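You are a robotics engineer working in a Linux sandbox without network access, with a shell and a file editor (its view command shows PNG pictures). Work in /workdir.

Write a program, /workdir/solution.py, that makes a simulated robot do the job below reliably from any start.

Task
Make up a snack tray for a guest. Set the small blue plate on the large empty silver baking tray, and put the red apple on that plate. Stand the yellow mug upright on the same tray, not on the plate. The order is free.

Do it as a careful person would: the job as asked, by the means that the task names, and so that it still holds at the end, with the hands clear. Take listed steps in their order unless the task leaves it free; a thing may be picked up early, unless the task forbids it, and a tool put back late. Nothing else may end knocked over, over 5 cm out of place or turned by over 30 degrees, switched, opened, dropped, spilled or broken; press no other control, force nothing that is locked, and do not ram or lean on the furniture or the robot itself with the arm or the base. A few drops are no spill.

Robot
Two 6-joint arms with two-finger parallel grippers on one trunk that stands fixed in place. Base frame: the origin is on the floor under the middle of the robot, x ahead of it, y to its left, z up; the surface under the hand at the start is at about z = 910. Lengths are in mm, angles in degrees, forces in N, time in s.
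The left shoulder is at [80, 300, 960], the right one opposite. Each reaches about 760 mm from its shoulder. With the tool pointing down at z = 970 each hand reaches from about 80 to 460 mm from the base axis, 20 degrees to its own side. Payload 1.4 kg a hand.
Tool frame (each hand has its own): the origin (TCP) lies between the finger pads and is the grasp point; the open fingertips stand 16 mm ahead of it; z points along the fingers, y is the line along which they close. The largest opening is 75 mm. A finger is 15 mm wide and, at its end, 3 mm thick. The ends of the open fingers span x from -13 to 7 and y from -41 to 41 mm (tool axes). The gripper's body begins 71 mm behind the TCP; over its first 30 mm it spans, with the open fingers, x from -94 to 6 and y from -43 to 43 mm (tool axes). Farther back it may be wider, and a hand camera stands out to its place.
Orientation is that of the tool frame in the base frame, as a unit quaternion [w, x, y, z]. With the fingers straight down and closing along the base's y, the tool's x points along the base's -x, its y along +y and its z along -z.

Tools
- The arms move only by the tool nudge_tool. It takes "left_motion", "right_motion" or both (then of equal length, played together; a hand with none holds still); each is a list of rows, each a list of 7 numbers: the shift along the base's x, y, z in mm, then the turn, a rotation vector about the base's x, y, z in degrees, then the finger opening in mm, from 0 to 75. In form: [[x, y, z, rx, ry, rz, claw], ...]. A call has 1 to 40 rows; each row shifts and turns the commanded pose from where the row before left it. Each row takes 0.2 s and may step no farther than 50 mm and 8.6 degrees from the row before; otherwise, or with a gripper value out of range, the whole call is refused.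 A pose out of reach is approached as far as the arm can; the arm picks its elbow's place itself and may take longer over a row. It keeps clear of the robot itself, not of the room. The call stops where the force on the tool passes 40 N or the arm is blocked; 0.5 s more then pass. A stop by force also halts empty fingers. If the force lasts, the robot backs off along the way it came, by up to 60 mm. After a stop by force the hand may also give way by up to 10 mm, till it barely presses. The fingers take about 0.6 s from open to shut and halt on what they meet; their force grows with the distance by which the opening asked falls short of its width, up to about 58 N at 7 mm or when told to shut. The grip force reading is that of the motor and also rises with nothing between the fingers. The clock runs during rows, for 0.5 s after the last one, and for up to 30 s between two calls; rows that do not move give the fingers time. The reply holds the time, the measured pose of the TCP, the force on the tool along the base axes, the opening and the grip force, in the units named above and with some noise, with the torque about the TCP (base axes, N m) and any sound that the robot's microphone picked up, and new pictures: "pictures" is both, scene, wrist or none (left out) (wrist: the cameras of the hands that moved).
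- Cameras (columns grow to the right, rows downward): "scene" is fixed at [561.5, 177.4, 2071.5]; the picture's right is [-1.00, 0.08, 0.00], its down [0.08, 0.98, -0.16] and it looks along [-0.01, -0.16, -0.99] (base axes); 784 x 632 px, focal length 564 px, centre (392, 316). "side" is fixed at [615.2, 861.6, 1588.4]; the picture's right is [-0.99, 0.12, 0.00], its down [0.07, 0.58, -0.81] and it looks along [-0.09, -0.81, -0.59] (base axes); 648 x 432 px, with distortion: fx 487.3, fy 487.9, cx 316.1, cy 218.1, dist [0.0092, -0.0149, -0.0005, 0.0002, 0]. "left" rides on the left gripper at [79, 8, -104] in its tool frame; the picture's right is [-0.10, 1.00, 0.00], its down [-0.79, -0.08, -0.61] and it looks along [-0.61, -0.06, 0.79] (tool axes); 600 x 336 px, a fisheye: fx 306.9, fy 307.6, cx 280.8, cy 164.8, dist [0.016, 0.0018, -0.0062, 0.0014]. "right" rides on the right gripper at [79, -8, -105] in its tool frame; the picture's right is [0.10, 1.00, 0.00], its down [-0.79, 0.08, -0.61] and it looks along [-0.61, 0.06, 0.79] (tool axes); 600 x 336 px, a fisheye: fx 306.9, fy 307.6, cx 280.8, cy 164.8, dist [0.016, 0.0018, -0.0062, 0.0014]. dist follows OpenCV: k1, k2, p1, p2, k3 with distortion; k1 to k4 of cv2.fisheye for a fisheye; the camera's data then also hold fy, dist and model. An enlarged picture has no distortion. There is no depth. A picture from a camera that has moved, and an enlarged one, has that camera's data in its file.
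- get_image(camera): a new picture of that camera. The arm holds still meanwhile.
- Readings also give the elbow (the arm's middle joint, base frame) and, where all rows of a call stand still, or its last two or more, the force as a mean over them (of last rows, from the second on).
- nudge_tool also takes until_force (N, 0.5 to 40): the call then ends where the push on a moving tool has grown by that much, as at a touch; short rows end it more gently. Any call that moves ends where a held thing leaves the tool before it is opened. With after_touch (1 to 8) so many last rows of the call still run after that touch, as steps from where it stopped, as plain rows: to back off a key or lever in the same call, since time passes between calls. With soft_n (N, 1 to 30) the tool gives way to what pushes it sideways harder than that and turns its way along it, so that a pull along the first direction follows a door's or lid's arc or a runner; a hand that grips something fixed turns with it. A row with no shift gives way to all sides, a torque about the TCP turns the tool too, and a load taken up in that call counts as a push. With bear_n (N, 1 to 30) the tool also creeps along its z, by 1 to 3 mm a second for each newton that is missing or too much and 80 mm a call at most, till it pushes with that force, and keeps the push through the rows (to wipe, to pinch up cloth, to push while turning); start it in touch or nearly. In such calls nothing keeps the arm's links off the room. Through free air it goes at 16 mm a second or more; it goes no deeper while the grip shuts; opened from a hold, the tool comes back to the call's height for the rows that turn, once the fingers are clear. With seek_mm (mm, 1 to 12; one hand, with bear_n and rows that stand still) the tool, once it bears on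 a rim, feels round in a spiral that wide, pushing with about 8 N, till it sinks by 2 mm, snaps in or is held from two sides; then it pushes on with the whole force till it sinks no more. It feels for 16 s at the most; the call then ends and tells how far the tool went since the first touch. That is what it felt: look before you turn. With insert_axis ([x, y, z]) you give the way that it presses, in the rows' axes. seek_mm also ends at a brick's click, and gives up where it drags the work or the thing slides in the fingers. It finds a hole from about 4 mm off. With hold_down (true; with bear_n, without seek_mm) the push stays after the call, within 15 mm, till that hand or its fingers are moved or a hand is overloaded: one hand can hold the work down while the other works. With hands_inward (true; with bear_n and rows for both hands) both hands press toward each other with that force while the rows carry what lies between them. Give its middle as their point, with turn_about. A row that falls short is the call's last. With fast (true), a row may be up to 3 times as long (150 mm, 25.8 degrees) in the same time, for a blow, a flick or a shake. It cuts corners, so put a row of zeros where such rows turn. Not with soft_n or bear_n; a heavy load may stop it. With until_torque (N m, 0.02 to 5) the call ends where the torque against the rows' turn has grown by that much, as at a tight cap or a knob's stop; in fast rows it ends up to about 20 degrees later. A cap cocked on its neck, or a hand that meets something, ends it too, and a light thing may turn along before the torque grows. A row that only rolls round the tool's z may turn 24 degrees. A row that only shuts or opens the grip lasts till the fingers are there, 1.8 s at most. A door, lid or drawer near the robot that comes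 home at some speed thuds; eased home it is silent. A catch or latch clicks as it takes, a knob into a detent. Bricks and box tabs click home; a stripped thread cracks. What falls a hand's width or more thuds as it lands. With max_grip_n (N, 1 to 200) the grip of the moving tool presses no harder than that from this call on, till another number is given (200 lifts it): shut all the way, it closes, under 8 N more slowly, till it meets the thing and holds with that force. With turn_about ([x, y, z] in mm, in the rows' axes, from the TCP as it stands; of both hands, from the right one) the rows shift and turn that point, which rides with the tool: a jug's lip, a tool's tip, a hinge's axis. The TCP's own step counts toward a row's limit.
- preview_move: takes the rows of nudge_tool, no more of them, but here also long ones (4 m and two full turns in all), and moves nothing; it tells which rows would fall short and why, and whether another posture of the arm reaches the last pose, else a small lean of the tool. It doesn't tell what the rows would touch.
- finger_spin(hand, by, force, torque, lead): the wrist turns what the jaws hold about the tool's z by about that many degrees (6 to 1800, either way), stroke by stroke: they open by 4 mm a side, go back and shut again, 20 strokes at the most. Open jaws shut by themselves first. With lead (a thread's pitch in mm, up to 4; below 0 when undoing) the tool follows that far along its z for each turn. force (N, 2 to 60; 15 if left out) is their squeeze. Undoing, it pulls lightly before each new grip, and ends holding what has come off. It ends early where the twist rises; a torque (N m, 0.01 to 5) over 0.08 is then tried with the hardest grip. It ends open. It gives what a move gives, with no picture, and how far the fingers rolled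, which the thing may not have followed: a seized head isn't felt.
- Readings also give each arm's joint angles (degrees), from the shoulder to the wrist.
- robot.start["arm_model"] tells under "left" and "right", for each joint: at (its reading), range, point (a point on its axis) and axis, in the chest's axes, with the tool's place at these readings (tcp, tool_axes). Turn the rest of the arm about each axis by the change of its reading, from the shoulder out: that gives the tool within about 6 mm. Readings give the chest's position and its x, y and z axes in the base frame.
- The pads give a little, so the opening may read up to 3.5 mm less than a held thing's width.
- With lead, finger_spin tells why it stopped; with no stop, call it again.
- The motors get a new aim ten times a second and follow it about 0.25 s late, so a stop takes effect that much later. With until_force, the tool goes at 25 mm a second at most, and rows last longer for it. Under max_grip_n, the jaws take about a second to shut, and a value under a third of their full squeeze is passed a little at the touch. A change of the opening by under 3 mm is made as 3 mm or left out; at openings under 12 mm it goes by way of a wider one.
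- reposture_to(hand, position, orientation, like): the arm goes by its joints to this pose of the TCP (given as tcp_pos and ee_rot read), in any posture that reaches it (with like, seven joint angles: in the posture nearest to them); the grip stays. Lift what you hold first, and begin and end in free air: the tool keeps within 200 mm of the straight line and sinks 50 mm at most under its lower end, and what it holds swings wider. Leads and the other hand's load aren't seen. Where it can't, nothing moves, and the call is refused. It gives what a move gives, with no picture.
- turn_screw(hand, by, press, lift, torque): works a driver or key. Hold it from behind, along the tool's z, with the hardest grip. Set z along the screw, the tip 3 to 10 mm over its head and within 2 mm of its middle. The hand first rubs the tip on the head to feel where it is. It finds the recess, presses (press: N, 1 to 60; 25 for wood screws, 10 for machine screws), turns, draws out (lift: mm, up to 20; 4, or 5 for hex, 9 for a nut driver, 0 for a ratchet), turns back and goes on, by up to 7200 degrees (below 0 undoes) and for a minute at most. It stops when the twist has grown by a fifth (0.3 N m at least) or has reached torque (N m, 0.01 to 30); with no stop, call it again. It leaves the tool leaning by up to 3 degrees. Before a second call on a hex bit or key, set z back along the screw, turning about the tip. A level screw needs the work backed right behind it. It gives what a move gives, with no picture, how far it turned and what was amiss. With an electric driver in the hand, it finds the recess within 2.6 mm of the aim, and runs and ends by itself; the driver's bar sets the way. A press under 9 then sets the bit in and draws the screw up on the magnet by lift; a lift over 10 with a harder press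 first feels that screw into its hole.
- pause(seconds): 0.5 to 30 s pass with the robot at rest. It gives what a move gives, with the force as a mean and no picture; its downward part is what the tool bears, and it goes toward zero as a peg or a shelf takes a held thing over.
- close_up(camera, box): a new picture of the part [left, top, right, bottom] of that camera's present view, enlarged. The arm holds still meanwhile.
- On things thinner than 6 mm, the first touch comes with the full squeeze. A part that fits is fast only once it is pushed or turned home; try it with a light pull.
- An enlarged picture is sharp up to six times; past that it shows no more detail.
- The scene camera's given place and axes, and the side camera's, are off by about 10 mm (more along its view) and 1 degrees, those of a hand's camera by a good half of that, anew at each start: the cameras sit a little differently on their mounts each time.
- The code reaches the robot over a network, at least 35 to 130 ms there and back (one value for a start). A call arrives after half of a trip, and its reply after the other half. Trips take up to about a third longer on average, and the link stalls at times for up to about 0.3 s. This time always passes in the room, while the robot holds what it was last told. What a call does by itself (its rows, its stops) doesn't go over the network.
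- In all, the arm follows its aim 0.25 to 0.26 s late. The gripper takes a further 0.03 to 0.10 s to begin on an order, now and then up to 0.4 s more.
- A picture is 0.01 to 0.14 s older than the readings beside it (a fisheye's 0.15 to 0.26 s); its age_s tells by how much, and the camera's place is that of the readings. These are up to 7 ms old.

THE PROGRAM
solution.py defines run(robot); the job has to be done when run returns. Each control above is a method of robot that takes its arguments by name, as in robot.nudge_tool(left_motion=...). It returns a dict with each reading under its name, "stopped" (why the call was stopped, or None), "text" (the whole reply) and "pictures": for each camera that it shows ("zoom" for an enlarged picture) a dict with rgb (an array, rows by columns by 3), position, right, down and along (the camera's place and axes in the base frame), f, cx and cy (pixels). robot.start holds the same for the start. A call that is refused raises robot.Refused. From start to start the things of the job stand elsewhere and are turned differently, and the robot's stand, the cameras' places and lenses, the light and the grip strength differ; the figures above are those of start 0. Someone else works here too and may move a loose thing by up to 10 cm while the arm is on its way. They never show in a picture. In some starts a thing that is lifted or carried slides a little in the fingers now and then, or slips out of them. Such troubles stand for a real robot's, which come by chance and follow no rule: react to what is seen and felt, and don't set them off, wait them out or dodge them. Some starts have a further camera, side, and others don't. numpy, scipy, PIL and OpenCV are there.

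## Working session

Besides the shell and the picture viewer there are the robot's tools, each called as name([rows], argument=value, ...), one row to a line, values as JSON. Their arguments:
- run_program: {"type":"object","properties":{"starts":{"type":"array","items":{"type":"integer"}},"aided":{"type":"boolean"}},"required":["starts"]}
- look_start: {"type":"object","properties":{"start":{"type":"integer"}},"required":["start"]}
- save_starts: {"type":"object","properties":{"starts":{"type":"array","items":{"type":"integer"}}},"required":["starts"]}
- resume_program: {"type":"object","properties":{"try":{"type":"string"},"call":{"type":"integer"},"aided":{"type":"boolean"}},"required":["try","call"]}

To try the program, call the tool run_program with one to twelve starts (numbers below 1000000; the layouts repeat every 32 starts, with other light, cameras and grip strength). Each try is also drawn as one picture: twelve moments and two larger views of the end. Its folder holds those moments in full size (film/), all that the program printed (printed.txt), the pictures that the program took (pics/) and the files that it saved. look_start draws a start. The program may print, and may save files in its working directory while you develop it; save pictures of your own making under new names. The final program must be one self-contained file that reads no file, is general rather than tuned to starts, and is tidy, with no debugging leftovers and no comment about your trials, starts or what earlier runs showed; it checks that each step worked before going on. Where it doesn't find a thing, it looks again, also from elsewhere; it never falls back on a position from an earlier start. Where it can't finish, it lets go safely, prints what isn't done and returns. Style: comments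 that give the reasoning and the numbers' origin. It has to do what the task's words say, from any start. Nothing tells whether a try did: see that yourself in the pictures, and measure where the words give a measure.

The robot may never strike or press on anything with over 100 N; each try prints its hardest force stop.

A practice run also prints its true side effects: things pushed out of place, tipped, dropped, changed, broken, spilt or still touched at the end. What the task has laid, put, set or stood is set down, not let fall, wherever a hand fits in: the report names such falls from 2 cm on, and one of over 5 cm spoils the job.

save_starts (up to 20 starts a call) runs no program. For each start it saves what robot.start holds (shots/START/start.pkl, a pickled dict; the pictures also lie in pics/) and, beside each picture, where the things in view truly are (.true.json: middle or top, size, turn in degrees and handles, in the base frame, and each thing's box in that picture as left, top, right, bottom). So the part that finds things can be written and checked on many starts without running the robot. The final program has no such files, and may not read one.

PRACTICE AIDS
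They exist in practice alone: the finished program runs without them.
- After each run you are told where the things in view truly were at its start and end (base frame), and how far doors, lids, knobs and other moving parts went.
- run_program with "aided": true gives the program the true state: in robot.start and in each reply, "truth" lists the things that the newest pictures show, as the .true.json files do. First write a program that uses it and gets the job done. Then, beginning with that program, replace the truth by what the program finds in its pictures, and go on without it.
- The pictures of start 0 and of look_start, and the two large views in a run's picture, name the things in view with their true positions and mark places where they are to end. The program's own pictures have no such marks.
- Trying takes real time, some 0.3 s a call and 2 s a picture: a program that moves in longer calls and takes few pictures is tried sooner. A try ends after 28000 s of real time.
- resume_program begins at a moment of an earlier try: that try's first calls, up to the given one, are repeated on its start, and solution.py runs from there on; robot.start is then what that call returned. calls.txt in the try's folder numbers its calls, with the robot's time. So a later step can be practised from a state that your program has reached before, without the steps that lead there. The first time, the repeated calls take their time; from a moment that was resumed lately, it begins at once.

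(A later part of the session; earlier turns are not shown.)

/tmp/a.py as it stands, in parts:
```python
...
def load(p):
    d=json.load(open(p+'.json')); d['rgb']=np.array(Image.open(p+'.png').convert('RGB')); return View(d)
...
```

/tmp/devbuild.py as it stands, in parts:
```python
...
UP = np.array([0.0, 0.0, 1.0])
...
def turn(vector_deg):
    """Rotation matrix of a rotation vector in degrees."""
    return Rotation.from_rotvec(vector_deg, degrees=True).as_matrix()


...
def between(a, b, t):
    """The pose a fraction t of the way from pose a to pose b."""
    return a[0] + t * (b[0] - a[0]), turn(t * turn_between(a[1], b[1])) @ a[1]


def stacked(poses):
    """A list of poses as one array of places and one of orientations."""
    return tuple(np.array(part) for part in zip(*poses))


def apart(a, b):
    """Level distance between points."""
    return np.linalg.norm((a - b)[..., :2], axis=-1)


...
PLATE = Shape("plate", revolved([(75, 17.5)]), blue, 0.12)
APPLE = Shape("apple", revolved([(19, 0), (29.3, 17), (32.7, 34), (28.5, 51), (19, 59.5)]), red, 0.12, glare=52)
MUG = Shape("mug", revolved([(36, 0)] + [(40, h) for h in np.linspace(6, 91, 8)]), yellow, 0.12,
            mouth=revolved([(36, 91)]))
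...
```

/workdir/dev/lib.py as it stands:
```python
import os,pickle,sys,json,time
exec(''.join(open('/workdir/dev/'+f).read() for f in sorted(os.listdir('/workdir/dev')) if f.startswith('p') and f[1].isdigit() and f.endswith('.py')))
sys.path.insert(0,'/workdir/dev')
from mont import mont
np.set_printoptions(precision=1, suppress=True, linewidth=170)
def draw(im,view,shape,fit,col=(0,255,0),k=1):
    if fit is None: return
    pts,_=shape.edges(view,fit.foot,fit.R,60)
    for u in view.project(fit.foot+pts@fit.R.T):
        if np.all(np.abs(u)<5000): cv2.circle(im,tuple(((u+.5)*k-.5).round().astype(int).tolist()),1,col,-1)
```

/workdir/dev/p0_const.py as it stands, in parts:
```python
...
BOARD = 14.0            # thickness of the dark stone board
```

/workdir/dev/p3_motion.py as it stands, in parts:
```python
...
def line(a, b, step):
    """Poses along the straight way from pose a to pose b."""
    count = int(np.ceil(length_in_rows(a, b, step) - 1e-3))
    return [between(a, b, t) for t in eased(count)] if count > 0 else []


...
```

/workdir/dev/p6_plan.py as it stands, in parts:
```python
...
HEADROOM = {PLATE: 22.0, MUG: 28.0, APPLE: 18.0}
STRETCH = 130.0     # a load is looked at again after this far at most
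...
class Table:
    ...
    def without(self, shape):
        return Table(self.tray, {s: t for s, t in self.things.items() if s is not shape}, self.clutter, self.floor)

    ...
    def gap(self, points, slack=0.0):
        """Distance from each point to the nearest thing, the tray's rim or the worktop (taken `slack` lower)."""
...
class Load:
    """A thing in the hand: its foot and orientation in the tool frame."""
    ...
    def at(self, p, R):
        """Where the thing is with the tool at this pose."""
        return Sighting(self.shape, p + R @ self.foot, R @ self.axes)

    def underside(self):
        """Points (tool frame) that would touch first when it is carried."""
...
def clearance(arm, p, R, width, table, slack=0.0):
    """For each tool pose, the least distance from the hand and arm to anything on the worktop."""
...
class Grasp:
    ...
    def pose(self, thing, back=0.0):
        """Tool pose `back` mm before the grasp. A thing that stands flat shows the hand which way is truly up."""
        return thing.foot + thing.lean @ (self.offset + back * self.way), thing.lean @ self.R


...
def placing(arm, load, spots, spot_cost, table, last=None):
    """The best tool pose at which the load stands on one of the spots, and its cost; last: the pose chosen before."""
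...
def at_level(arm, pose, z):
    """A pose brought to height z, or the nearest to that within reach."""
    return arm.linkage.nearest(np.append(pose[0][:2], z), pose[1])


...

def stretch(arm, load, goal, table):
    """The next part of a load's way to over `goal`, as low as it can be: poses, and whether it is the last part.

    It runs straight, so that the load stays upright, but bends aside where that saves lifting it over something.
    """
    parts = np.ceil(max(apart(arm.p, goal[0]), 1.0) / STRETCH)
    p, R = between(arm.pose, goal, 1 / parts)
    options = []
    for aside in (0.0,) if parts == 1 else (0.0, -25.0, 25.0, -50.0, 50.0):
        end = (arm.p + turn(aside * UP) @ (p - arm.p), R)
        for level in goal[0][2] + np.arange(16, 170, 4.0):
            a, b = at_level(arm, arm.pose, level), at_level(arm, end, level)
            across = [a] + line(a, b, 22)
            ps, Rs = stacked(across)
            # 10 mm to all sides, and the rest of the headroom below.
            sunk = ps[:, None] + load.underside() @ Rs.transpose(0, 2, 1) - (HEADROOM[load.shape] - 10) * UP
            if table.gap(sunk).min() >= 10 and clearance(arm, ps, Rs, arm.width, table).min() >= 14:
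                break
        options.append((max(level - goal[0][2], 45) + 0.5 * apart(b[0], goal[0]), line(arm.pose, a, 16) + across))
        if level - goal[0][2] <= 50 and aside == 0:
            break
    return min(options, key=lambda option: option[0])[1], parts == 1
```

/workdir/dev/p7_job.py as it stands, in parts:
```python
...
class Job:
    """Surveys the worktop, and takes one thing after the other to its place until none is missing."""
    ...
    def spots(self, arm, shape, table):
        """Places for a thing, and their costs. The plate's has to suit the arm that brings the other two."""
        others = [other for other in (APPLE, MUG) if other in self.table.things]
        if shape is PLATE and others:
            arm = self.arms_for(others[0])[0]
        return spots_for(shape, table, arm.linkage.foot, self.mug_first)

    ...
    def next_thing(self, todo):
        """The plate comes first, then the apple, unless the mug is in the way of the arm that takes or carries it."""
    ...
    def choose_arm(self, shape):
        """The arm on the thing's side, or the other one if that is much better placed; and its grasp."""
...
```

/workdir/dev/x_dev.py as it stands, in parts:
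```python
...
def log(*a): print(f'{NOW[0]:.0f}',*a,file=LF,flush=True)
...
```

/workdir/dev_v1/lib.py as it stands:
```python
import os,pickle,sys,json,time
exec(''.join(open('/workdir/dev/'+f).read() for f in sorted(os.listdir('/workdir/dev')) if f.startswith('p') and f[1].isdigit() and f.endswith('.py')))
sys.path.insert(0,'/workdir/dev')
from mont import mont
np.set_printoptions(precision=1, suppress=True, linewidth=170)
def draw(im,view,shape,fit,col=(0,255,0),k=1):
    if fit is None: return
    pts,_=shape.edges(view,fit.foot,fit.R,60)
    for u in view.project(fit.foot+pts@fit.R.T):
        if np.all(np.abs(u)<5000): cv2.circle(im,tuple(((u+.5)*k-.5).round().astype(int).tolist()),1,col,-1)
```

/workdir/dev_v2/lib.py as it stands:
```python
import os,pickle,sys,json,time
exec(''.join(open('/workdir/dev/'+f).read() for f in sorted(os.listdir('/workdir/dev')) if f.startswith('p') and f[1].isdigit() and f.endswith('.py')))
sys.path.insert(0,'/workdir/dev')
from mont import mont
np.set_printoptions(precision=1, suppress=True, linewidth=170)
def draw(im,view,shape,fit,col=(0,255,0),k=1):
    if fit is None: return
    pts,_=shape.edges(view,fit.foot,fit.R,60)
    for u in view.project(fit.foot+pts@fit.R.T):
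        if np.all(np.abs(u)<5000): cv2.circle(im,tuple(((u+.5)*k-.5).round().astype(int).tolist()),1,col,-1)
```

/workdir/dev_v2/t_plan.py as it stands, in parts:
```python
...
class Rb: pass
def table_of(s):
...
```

View /workdir/view/a.png

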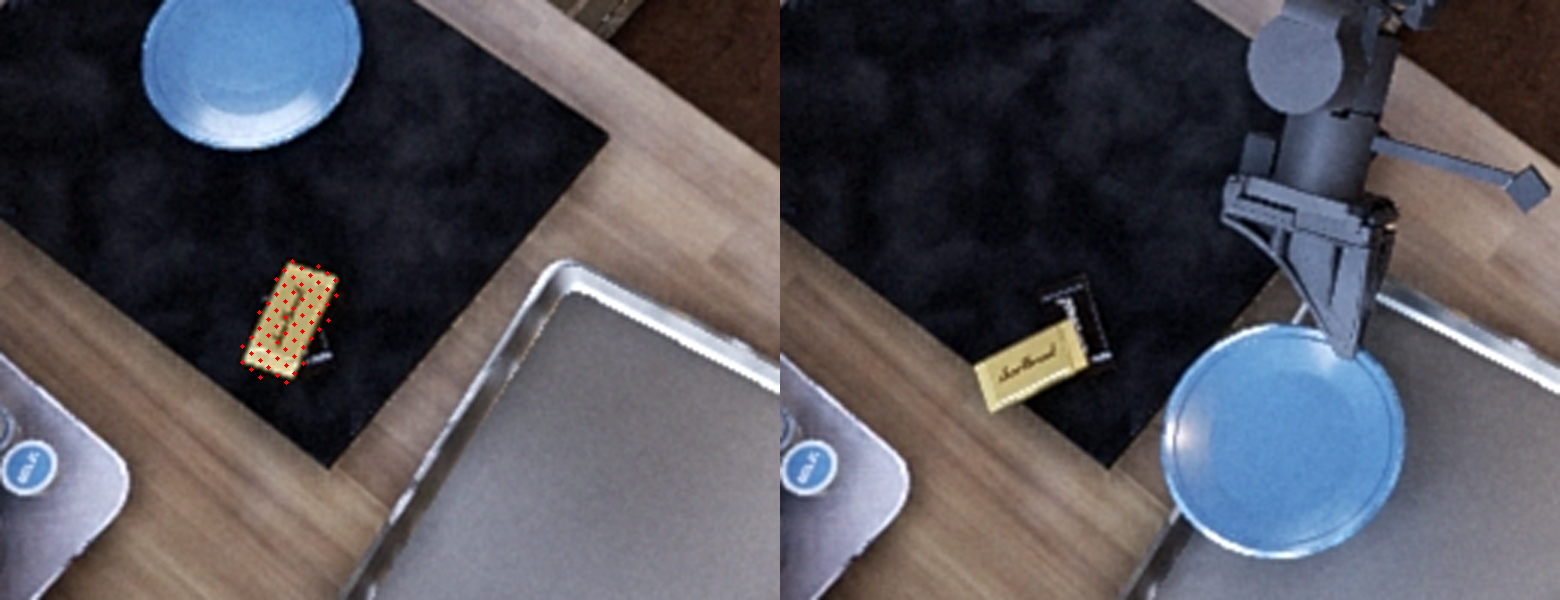

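View /workdir/view/b.png

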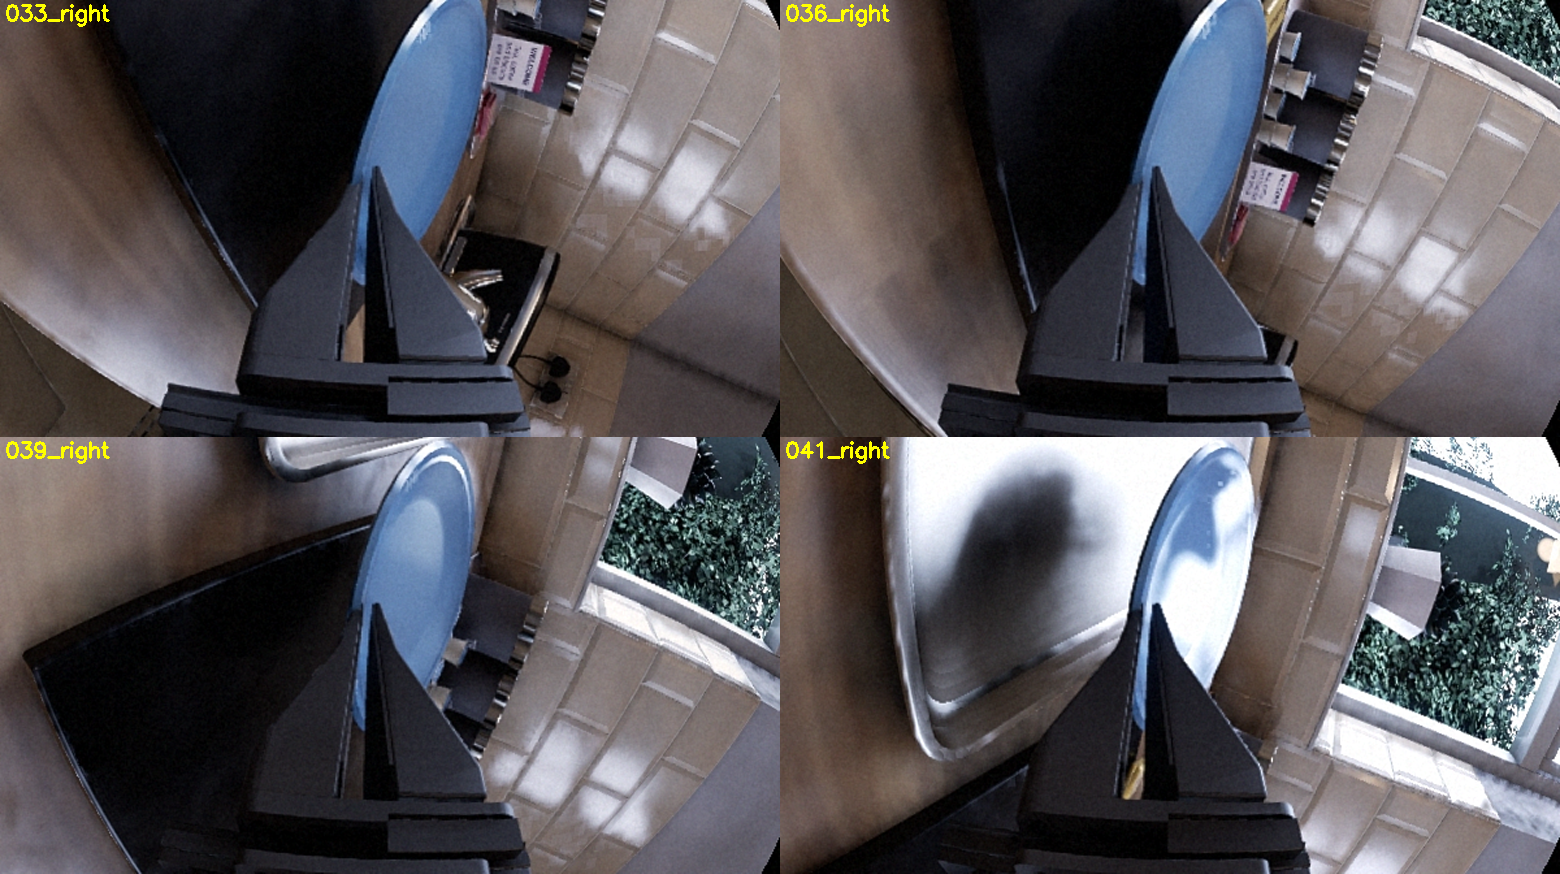

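```bash
cd /workdir; grep -l biscuit shots/*/pics/*.true.json | head -3; python3 - <<'E'
import json,glob,pickle
import numpy as np
np.set_printoptions(precision=1, suppress=True, linewidth=170)
seen=set()
for f in sorted(glob.glob('shots/*/pics/*.true.json')):
    for t in json.load(open(f)):
        if 'iscuit' in t['name'] or 'hortbr' in t['name']:
            k=(t['name'],tuple(t['size']),tuple(t['foot_top_z']))
            if k not in seen: seen.add(k); print(f,t)
N={'plate':'small plate','mug':'mug','apple':'eating apple'}
for d in sorted(glob.glob('runs/020_*')+glob.glob('runs/034_*')+glob.glob('runs/024_*')):
    try: L=pickle.load(open(d+'/log.pkl','rb'))
    except Exception as e: continue
    for sh in ('plate',):
        base=None; out=[]
        for e in L:
            if e['shape']!=sh or N[sh] not in e['truth']: continue
            t=e['truth'][N[sh]]
            foot=e['res'][0] if e['res'] else e['foot']
            if e['opening']>0: base=foot[2]-t['foot_top_z'][0]
            else: out.append(f"{foot[2]-base:.0f}/{t['centre'][2]-9.5:.0f}/{t['foot_top_z'][0]:.0f} t{t['tilt']}")
        print(d[5:],' | '.join(out))
E
```

```text
shots/1/pics/000_left.true.json
shots/1/pics/000_right.true.json
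shots/1/pics/000_scene.true.jsonTraceback (most recent call last):
  File "<stdin>", line 7, in <module>
TypeError: string indices must be integers, not 'str'
```

```bash
cd /workdir; cat > /tmp/b.py <<'E'
import json,glob,pickle
import numpy as np
np.set_printoptions(precision=1, suppress=True, linewidth=170)
seen=set()
for f in sorted(glob.glob('shots/*/pics/*.true.json')):
    d=json.load(open(f))
    for t in (d if isinstance(d,list) else d['things']):
        if 'iscuit' in t['name'] or 'hortbr' in t['name']:
            k=(t['name'],tuple(t['size']),tuple(t['foot_top_z']))
            if k not in seen: seen.add(k); print(f,t)
N={'plate':'small plate','mug':'mug','apple':'eating apple'}
for d in sorted(glob.glob('runs/020_*')+glob.glob('runs/034_*')+glob.glob('runs/024_*')):
    try: L=pickle.load(open(d+'/log.pkl','rb'))
    except Exception as e: continue
    for sh in ('plate',):
        base=None; out=[]
        for e in L:
            if e['shape']!=sh or N[sh] not in e['truth']: continue
            t=e['truth'][N[sh]]
            foot=e['res'][0] if e['res'] else e['foot']
            if e['opening']>0: base=foot[2]-t['foot_top_z'][0]
            else: out.append(f"{foot[2]-base:.0f}/{t['centre'][2]-9.5:.0f}/{t['foot_top_z'][0]:.0f} t{t['tilt']}")
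        print(d[5:],' | '.join(out))
E
python3 /tmp/b.py
```

```text
shots/1/pics/000_left.true.json {'name': 'wrapped biscuit', 'centre': [663.0, -168.0, 937.0], 'size': [56.0, 34.0, 9.0], 'yaw': -160.0, 'tilt': 0, 'foot_top_z': [933.0, 942.0], 'box': [-3, 367, 41, 396]}
shots/1/pics/000_left.true.json {'name': 'wrapped biscuit', 'centre': [665.0, -165.0, 928.0], 'size': [56.0, 34.0, 9.0], 'yaw': -120.0, 'tilt': 0, 'foot_top_z': [924.0, 933.0], 'box': [2, 364, 44, 392]}
020_start192 951/950/945 t2 | 964/962/959 t2 | 969/968/960 t5 | 955/952/944 t4 | 954/950/946 t2
020_start193 952/950/939 t6 | 954/952/944 t4 | 960/952/948 t2 | 950/940/938 t2
020_start194 948/948/941 t3 | 966/966/962 t2 | 965/966/960 t4 | 970/970/968 t2 | 956/954/953 t1
020_start196 951/950/938 t6 | 972/972/962 t5 | 966/966/958 t4 | 959/956/951 t3 | 953/948/943 t3
020_start198 949/950/943 t4 | 942/944/940 t1 | 966/968/966 t1 | 953/954/950 t3 | 949/950/943 t5
020_start200 954/954/944 t5 | 967/966/958 t4 | 972/970/965 t3 | 952/948/945 t2 | 955/950/945 t3
020_start207 951/952/941 t7 | 938/940/928 t6 | 956/950/928 t13 | 946/934/906 t16
020_start208 958/948/945 t3 | 949/940/937 t2 | 952/936/928 t4 | 948/932/926 t3
020_start212 946/948/946 t1 | 947/948/945 t1 | 954/954/947 t4 | 951/948/935 t7
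020_start213 948/946/944 t2 | 949/948/945 t1 | 967/964/961 t2 | 948/944/939 t2 | 955/948/939 t5
020_start216 947/946/942 t3 | 936/936/931 t3 | 954/954/951 t1 | 959/954/952 t1 | 946/942/931 t7
020_start222 946/946/945 t0 | 944/944/941 t2 | 951/950/941 t5 | 949/948/935 t7
024_start245 949/948/946 t2 | 964/962/958 t2 | 966/962/956 t3 | 950/942/939 t3
024_start277 951/950/946 t3 | 949/948/943 t2 | 953/950/946 t3 | 948/942/938 t2 | 955/948/942 t3
024_start292 957/956/942 t7 | 971/972/959 t6 | 969/968/960 t5 | 953/950/944 t4 | 950/946/938 t4
024_start294 951/950/947 t2 | 942/942/940 t1 | 961/962/959 t2 | 963/964/959 t3 | 952/952/946 t4 | 950/950/942 t5
024_start296 951/950/940 t5 | 966/966/957 t5 | 966/964/959 t4 | 959/956/951 t3 | 954/950/945 t3
024_start309 948/946/943 t2 | 955/952/950 t2 | 967/964/959 t3 | 949/944/940 t2 | 954/946/940 t3
024_start341 949/948/945 t1 | 971/968/964 t2 | 968/962/958 t3 | 956/948/942 t4
024_start373 949/948/944 t2 | 946/944/938 t3 | 941/936/935 t1 | 954/948/943 t3 | 956/948/940 t5
034_start361 950/950/943 t3 | 937/936/930 t3 | 948/946/942 t3 | 956/952/948 t2 | 934/928/926 t1
034_start368 953/952/944 t5 | 952/952/947 t4 | 958/958/953 t3 | 958/958/951 t4
034_start376 946/946/941 t2 | 933/934/930 t2 | 951/950/946 t2 | 957/956/953 t1 | 956/954/952 t1
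034_start393 953/952/944 t5 | 944/944/937 t4 | 949/948/944 t2 | 956/952/949 t1 | 935/928/926 t1
034_start457 951/950/941 t5 | 943/942/923 t10 | 952/952/936 t8 | 961/958/946 t6 | 956/946/940 t4 | 939/928/924 t3
034_start489 951/950/941 t5 | 937/936/930 t4 | 952/950/945 t3 | 955/950/946 t2 | 938/932/929 t2
034_start521 952/952/940 t6 | 937/936/928 t5 | 952/950/942 t4 | 960/954/949 t2 | 931/926/923 t2
034_start553 952/950/940 t6 | 932/932/923 t5 | 956/954/948 t3 | 953/950/946 t2 | 936/932/928 t2
```

```bash
cd /workdir; cat dev/t_plan.py; cat runs/020_start207/log.txt | sed -n 5,40p | cut -c1-230
```

```text
exec(open('dev/lib.py').read())
class Rb: pass
def table_of(s):
    th={t['name']:t for t in json.load(open(f'shots/{s}/pics/000_scene.true.json'))['things']}
    def S(shape,n,z):
        t=th[n]; c=np.array([*t['centre'][:2],z])
        if shape is MUG: c=c-18*heading(t['yaw'])
        return Sighting(shape,c,turn([0,0,t['yaw']]))
    g=th['granite worktop saver']['centre']; lx,ly=g[0]+198,g[1]+770
    cl=[(lx+d,ly,22,956) for d in (-30,-10,10,30)]+[(g[0]+85,g[1]+135,33,942)]
    return Table(S(TRAY,'baking tray',910),{PLATE:S(PLATE,'small plate',924),MUG:S(MUG,'mug',910),APPLE:S(APPLE,'eating apple',910)},cl)
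tl=lambda R: np.degrees(np.arccos(-R[2,2])).round()
def one(s,force=None):
    rb=Rb(); rb.start=pickle.load(open(f'shots/{s}/start.pkl','rb')); job=Job(rb); job.table=table=table_of(s); t0=time.time()
    todo=[PLATE,APPLE,MUG]; o=f'{s}'
    while todo:
        shape=job.next_thing(todo)
        if force is not None:
            job.mug_first=force and APPLE in todo and MUG in todo; shape=PLATE if PLATE in todo else MUG if job.mug_first else todo[0]
        todo.remove(shape); arm,g=job.choose_arm(shape); th=table.things[shape]; others=table.without(shape)
        p,R=g.pose(th); load=Load(th,p,R); sl=12*(shape is PLATE)
        gap=clearance(arm,p[None],R[None],OPENINGS[shape],others,sl)[0]; room=arm.linkage.solve(p,R)[1]
        goal,c=placing(arm,load,*job.spots(arm,shape,others),others); p2,R2=goal
        gap2=clearance(arm,p2[None],R2[None],OPENINGS[shape],others,sl)[0]; room2=arm.linkage.solve(p2,R2)[1]
        arm.p,arm.R=p+25*UP,R; arm.width={PLATE:4,MUG:6,APPLE:64}[shape]; hs=[]
        for k in range(10):
            path,last=stretch(arm,load,goal,others); arm.p,arm.R=path[-1]; hs.append(int(load.at(*arm.pose).foot[2]-910))
            if last: break
        new=load.at(p2,R2); table.things[shape]=Sighting(shape,new.foot,turn([0,0,bearing(new.R[:,0])]))
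        o+=f' | {arm.side[0]}{shape.name[0].upper()} c{g.cost:.1f} t{tl(R):.0f} g{gap:.0f} r{room:.0f} h{max(hs)}/{len(hs)} c{c:.1f} t{tl(R2):.0f} g{gap2:.0f} r{room2:.0f} d{table.depth(new.foot)-shape.radius:.0f}'
    return o+f" sep{apart(table.things[MUG].foot,table.things[PLATE].foot)-115:.0f} {time.time()-t0:.0f}s"
if __name__=='__main__':
    import multiprocessing as mp
    with mp.Pool(2) as P:
        for o in P.imap(one,list(map(int,sys.argv[1:]))): print(o,flush=True)
8 v0 SURVEY tray [470.8 -79.6 910. ] -9 m0.76 | plate [ 436.8 -447.9  924. ] m0.72 | mug [385.3 204.7 910. ] m0.88 h-95 | apple [561. 236. 910.] m0.93 clutter 131
8 PLAN right plate mug_first True cost 0.0 0.1 tilt 60.0 yaw -21 y [ 0.5 -0.2  0.9]
18    move 18 to [ 305.  -390.8 1006.3] tilt 60.0 err [-1.2 -0.2  1.5] zmax 1065.0
21  v1 locate plate [ 446.  -447.8  931.2] d [9.2 0.1 7.2] up [-1.1  0.4] m1.00 v0.78 tool [  0.5  26.  161.4] w20.2 T[ 448. -450.  934.] tilt0 yaw-106
21    offset [9.2 0.1 7.2] 
21 PLAN right plate mug_first True cost 0.0 0.14 tilt 60.0 yaw -21 y [ 0.5 -0.2  0.9]
24  v2 locate plate [ 444.2 -446.3  931.6] d [-1.8  1.5  0.4] up [-0.9  0.4] m1.00 v0.79 tool [ -5.6  27.4 147. ] w20.2 T[ 448. -450.  934.] tilt0 yaw-106
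28  v3 locate plate [ 445.3 -446.8  931.1] d [ 1.1 -0.5 -0.5] up [-0.9  0.4] m0.99 v0.79 tool [ -4.3  31.6 102.2] w20.2 T[ 448. -450.  934.] tilt0 yaw-106
32  v4 locate plate [ 445.2 -446.5  931.3] d [-0.1  0.3  0.2] up [-0.8  0.3] m1.00 v0.78 tool [-4.1 34.1 83.7] w20.2 T[ 448. -450.  934.] tilt0 yaw-106
32    offset [8.4 1.4 7.3] 
34    grip 0.0 3.5 53.1 [ 384.3 -417.7  954.4]
39  v5 locate plate [ 446.9 -446.   958.4] d [ 0.5  1.1 -1.8] up [1.4 6.5] m0.98 v0.60 tool [-2.3 31.6 62.2] w3.5 T[ 450. -448.  961.] tilt7 yaw-103
41    move 9 to [ 404.6 -312.   968.3] tilt 59.0 err [ 0.6 -1.6 -0.3] zmax 968.0
42  v6 locate plate [ 474.2 -319.4  945.5] d [-0.1 -0.4 -0.1] up [1.4 5.3] m0.93 v0.60 tool [-2.7 31.5 62.1] w3.5 T[ 479. -322.  949.] tilt6 yaw-83
45    move 10 to [ 426.1 -208.   984.2] tilt 58.0 err [1.9 2.4 2.6] zmax 984.0
46  v7 locate plate NONE T[ 510. -203.  960.] tilt13 yaw-74
46    bearings [-3.6 14.6  7.3]
50    move 9 to [444.7 -99.9 982.1] tilt 55.0 err [ 1.3 -2.2 -0.8] zmax 982.0
51  v8 locate plate NONE T[520. -72. 943.] tilt16 yaw-53
51    bearings [-7.6  6.8  7.3]
55   LOWER to [441.5 -99.1 948.2] tilt 58.0 yaw 43
67      down [967.2, 964.8, 963.0, 959.2, 955.6, 951.9, 949.9, 947.6, 945.7, 943.8, 942.0, 941.0]
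69    grip 20.0 20.0 0.0 [456.  -89.6 944.6]
76    move 18 to [ 222.8 -393.9 1064.2] tilt 33.0 err [-1.5  1.3 -2.5] zmax 1064.0
76 v9 SURVEY tray [470.7 -80.  910. ] -9 m0.76 | plate [519.9 -46.7 914. ] m0.90 | mug [385.2 204.7 910. ] m0.89 h-95 | apple [561. 236. 910.] m0.93 clutter 133
76 PLAN left mug mug_first True cost 0.0 0.01 tilt 22.0 yaw -16 y [0.3 1.  0. ]
84    move 10 to [ 375.7  247.1 1090.4] tilt 21.0 err [ 3.1  1.1 -3.1] zmax 1103.0
87  v10 locate mug [404.3 196.  902.8] d [19.1 -8.8 -7.2] up [ 1.4 -0.1] m0.85 v0.90 tool [ 13.1 -42.4 144.3] w40.0 T[408.5 195.8 956. ] tilt0 yaw-98
87    offset [19.1 -8.8 -7.2] 
87 PLAN left mug mug_first True cost 0.04 0.06 tilt 26.0 yaw -17 y [0.3 1.  0. ]
90  v11 locate mug [406.5 195.1 903. ] d [ 2.2 -0.9  0.2] up [1.5 0.3] m0.83 v0.87 tool [ 25.4 -37.3 114.4] w40.0 T[408.5 195.8 956. ] tilt0 yaw-98
92  v12 locate mug NONE T[468.5 181.8 956. ] tilt0 yaw-98
92 TROUBLE the mug has moved
94    grip 40.0 40.0 0.1 [ 406.7  236.9 1024.2]
98    move 10 to [ 222.7  393.9 1064.2] tilt 33.0 err [-2.   0.4  2.6] zmax 1096.0
98 v13 SURVEY tray [470.6 -80.1 910. ] -9 m0.76 | plate [519.9 -46.7 914. ] m0.90 | mug [447.5 191.1 910. ] m0.90 h-95 | apple [561. 236. 910.] m0.93 clutter 131
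```

```bash
cd /workdir; cat > dev/t_carry.py <<'E'
exec(open('dev/t_plan.py').read().split('def one(')[0])
def one(a):
    s,top,rad=a
    rb=Rb(); rb.start=pickle.load(open(f'shots/{s}/start.pkl','rb')); job=Job(rb); job.table=table=table_of(s)
    table.clutter[-1,3]=top; table.clutter[-1,2]=rad; b=table.clutter[-1]
    job.next_thing([PLATE,APPLE,MUG]); shape=PLATE
    arm,g=job.choose_arm(shape); th=table.things[shape]; others=table.without(shape)
    p,R=g.pose(th); load=Load(th,p,R)
    goal,c=placing(arm,load,*job.spots(arm,shape,others),others)
    arm.p,arm.R=p+25*UP,R; arm.width=4; hs=[]; side=[]
    for k in range(12):
        path,last=stretch(arm,load,goal,others); arm.p,arm.R=path[-1]; hs.append(int(load.at(*arm.pose).foot[2]-910))
        side.append(int(min(apart(load.at(*x).foot,b[:3]) for x in path)-75-33))
        if last: break
    return f'{s} c{g.cost:.1f}/{c:.1f} '+' '.join(f'{h}({x if x<40 else ""})' for h,x in zip(hs,side))
if __name__=='__main__':
    import multiprocessing as mp
    with mp.Pool(2) as P:
        jobs=[(s,t,r) for s in range(32) for t,r in eval(sys.argv[1])]
        n=len(eval(sys.argv[1])); out=list(P.imap(one,jobs))
        for k in range(0,len(out),n): print(' || '.join(o.ljust(48) for o in out[k:k+n]))
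E
nproc; OMP_NUM_THREADS=1 timeout 560 python3 dev/t_carry.py "[(942,39),(956,45)]"
```

```text
2
0 c0.0/0.6 56(-73) 56(-79) 40(0) 40()            || 0 c0.0/0.6 68(-73) 68(-79) 60(0) 40()           
1 c0.0/0.0 36(15) 43(11) 42()                    || 1 c0.0/0.0 52(15) 55(11) 42()                   
2 c0.0/0.3 48(-12) 56(-26) 44(-2) 40()           || 2 c0.0/0.3 24(31) 52(10) 48(19) 40()            
3 c0.0/0.0 24(34) 36(13) 40(20) 40()             || 3 c0.0/0.0 24(34) 52(13) 44(20) 40()            
4 c0.0/0.1 56(-20) 56(-29) 40(10) 40()           || 4 c0.0/0.1 24(29) 52(12) 40(29) 40()            
5 c0.0/0.3 24(23) 40(23) 40() 24()               || 5 c0.0/0.3 24(23) 40(23) 40() 24()              
6 c0.0/0.1 32(13) 48(-13) 40(3) 40()             || 6 c0.0/0.1 52(13) 52(8) 40() 40()               
7 c0.0/0.0 24(28) 32(20) 40(38) 40()             || 7 c0.0/0.0 24(28) 48(20) 40(38) 40()            
8 c0.0/0.2 49(-11) 56(-31) 47(-11) 42()          || 8 c0.0/0.2 25(30) 60(4) 55(11) 42()             
9 c0.0/0.0 24(39) 40(30) 40() 24()               || 9 c0.0/0.0 24(39) 40(30) 40() 24()              
10 c0.0/0.1 24() 40() 40() 24()                  || 10 c0.0/0.1 24() 40() 40() 24()                 
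11 c0.0/0.3 48(-4) 56(-19) 40(3) 40()            || 11 c0.0/0.3 24() 52(17) 40(26) 40()             
12 c0.0/0.7 40(0) 56(-22) 44(-3) 40()            || 12 c0.0/0.7 60(0) 60(-3) 40(36) 40()            
13 c0.0/0.2 24(30) 40(20) 40(34) 40()            || 13 c0.0/0.2 24(30) 48(20) 40(34) 40()           
14 c0.0/3.0 48(-6) 56(-39) 56(-25) 40()          || 14 c0.0/3.0 24(34) 40(24) 40() 32()             
15 c0.0/0.2 24() 43() 42()                       || 15 c0.0/0.2 24() 43() 42()                      
16 c0.0/2.3 40(37) 40(37) 40()                   || 16 c0.0/2.3 40(37) 40(37) 40()                  
17 c0.0/0.0 24(38) 24(17) 40(26) 40()            || 17 c0.0/0.0 24(38) 52(17) 40(26) 40()           
18 c0.0/0.1 24(27) 40(8) 40(21) 40()             || 18 c0.0/0.1 24(27) 52(8) 40(21) 40()            
19 c0.0/1.8 44(-3) 56(-24) 44(-2) 40()           || 19 c0.0/1.8 24() 52(13) 40(21) 40()             
20 c0.0/0.3 32(21) 40(29) 40()                   || 20 c0.0/0.3 44(21) 40(29) 40()                  
21 c0.0/0.0 37(13) 48(-9) 43(0) 42()             || 21 c0.0/0.0 53(13) 56(9) 43(36) 42()            
22 c0.0/0.3 40(9) 43(9) 42()                     || 22 c0.0/0.3 56(9) 55(9) 42()                    
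23 c0.0/0.0 24() 24(18) 40(18) 40()              || 23 c0.0/0.0 24() 52(18) 52(18) 40()             
24 c0.0/0.5 24(30) 40(28) 40() 40()              || 24 c0.0/0.5 24(30) 40(28) 40() 40()             
25 c0.0/0.6 24(21) 40(20) 40()                   || 25 c0.0/0.6 48(21) 48(20) 40()                  
26 c0.0/0.1 24(16) 48(-12) 44(-2) 40()           || 26 c0.0/0.1 52(16) 52(11) 40() 40()             
27 c0.0/0.5 24(28) 40(8) 40(13) 40()             || 27 c0.0/0.5 24(28) 52(8) 52(13) 40()            
28 c0.0/0.4 24(18) 40(1) 40(19) 40()             || 28 c0.0/0.4 52(18) 52(17) 40() 40()             
29 c0.0/0.3 24(33) 40(38) 40()                   || 29 c0.0/0.3 24(33) 40(38) 40()                  
30 c0.0/0.3 28(24) 43(33) 42()                   || 30 c0.0/0.3 28(24) 43(33) 42()                  
31 c0.0/1.1 40(29) 40(35) 40()                   || 31 c0.0/1.1 40(29) 40(35) 40()                  
```

```bash
cd /workdir; python3 - <<'E'
import re
p='dev/p6_plan.py'; s=open(p).read()
old=s[s.index('def stretch('):]
new='''def stretch(arm, load, goal, table):
    """The next part of a load's way to over `goal`, as low as it can be: poses, and whether it is the last part.

    It runs straight, so that the load stays upright, but bends aside where that saves lifting it over something.
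    """
    parts = np.ceil(max(apart(arm.p, goal[0]), 1.0) / STRETCH)
    p, R = between(arm.pose, goal, 1 / parts)
    lowest = goal[0][2] + 16 + (BOARD if load.shape is PLATE else 0)        # the plate comes off the board
    options = []
    for aside in (0.0,) if parts == 1 else (0.0, -20.0, 20.0, -40.0, 40.0, -60.0, 60.0):
        end = (arm.p + turn(aside * UP) @ (p - arm.p), R)
        for level in lowest + np.arange(0, 150, 4.0):
            a, b = at_level(arm, arm.pose, level), at_level(arm, end, level)
            across = [a] + line(a, b, 22)
            ps, Rs = stacked(across)
            # 10 mm to all sides, and the rest of the headroom below.
            sunk = ps[:, None] + load.underside() @ Rs.transpose(0, 2, 1) - (HEADROOM[load.shape] - 10) * UP
            if table.gap(sunk).min() >= 10 and clearance(arm, ps, Rs, arm.width, table).min() >= 14:
                break
        # A load that gives way in the grip would brush light things off, so it rather passes 30 mm beside them.
        beside = apart((ps + Rs @ load.foot)[1:, None], table.clutter[:, :3]) - load.shape.radius - table.clutter[:, 2]
        trouble = max(level - goal[0][2] - 45, 0) + 1.5 * np.clip(30 - beside.min(initial=30), 0, 40)
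        options.append((trouble + 0.5 * apart(b[0], goal[0]), line(arm.pose, a, 16) + across))
        if trouble <= 5 and aside == 0:
            break
    return min(options, key=lambda option: option[0])[1], parts == 1
'''
s=s.replace(old,new); open(p,'w').write(s)
E
OMP_NUM_THREADS=1 timeout 560 python3 dev/t_carry.py "[(942,39),(956,39)]"
```

```text
0 c0.0/0.6 34(30) 34(31) 42(37) 42() 42()        || 0 c0.0/0.6 34(30) 34(31) 42(37) 42() 42()       
1 c0.0/0.0 38() 41() 41() 40()                   || 1 c0.0/0.0 38() 41() 41() 40()                  
2 c0.0/0.3 34() 34() 42() 42()                   || 2 c0.0/0.3 34() 34() 42() 42()                  
3 c0.0/0.0 34(34) 34(30) 42() 42()               || 3 c0.0/0.0 34(34) 34(30) 42() 42()              
4 c0.0/0.1 34() 34() 42() 42() 42()              || 4 c0.0/0.1 34() 34() 42() 42() 42()             
5 c0.0/0.3 34() 42() 42() 34()                   || 5 c0.0/0.3 34() 42() 42() 34()                  
6 c0.0/0.1 34() 34() 42() 42()                   || 6 c0.0/0.1 34() 34() 42() 42()                  
7 c0.0/0.0 34() 38() 42() 42()                   || 7 c0.0/0.0 34() 38() 42() 42()                  
8 c0.0/0.2 39() 38() 41() 40()                   || 8 c0.0/0.2 39() 38() 41() 40()                  
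9 c0.0/0.0 34(39) 42(39) 42() 34() 34()          || 9 c0.0/0.0 34(39) 42(39) 42() 34() 34()         
10 c0.0/0.1 34() 42() 42() 34()                  || 10 c0.0/0.1 34() 42() 42() 34()                 
11 c0.0/0.3 34(30) 42(26) 42() 42()              || 11 c0.0/0.3 34(30) 42(26) 42() 42()             
12 c0.0/0.7 34(28) 42(19) 42() 42()              || 12 c0.0/0.7 34(28) 42(19) 42() 42()             
13 c0.0/0.2 34() 42() 42() 42()                  || 13 c0.0/0.2 34() 42() 42() 42()                 
14 c0.0/3.0 34() 42() 42() 34()                  || 14 c0.0/3.0 34() 42() 42() 34()                 
15 c0.0/0.2 38() 41() 40()                       || 15 c0.0/0.2 38() 41() 40()                      
16 c0.0/2.3 42(37) 42(37) 42()                   || 16 c0.0/2.3 42(37) 42(37) 42()                  
17 c0.0/0.0 34(38) 34(34) 42() 42()              || 17 c0.0/0.0 34(38) 34(34) 42() 42()             
18 c0.0/0.1 34() 34() 42() 42()                  || 18 c0.0/0.1 34() 34() 42() 42()                 
19 c0.0/1.8 34(32) 38(26) 42() 42()              || 19 c0.0/1.8 34(32) 38(26) 42() 42()             
20 c0.0/0.3 42() 42() 42()                       || 20 c0.0/0.3 42() 42() 42()                      
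21 c0.0/0.0 39() 38(36) 41() 40()                || 21 c0.0/0.0 39() 38(36) 41() 40()               
22 c0.0/0.3 38() 41() 41() 40()                  || 22 c0.0/0.3 38() 41() 41() 40()                 
23 c0.0/0.0 34() 34() 42() 42()                  || 23 c0.0/0.0 34() 34() 42() 42()                 
24 c0.0/0.5 34() 42() 42() 42()                  || 24 c0.0/0.5 34() 42() 42() 42()                 
25 c0.0/0.6 34() 42() 42() 34()                  || 25 c0.0/0.6 34() 42() 42() 34()                 
26 c0.0/0.1 34() 34() 42() 42()                  || 26 c0.0/0.1 34() 34() 42() 42()                 
27 c0.0/0.5 34() 34(33) 42(34) 42()              || 27 c0.0/0.5 34() 34(33) 42(34) 42()             
28 c0.0/0.4 34() 34() 42() 42()                  || 28 c0.0/0.4 34() 34() 42() 42()                 
29 c0.0/0.3 34(33) 42(38) 42()                   || 29 c0.0/0.3 34(33) 42(38) 42()                  
30 c0.0/0.3 38(38) 41() 40()                     || 30 c0.0/0.3 38(38) 41() 40()                    
31 c0.0/1.1 42() 42() 42()                       || 31 c0.0/1.1 42() 42() 42()                      
```

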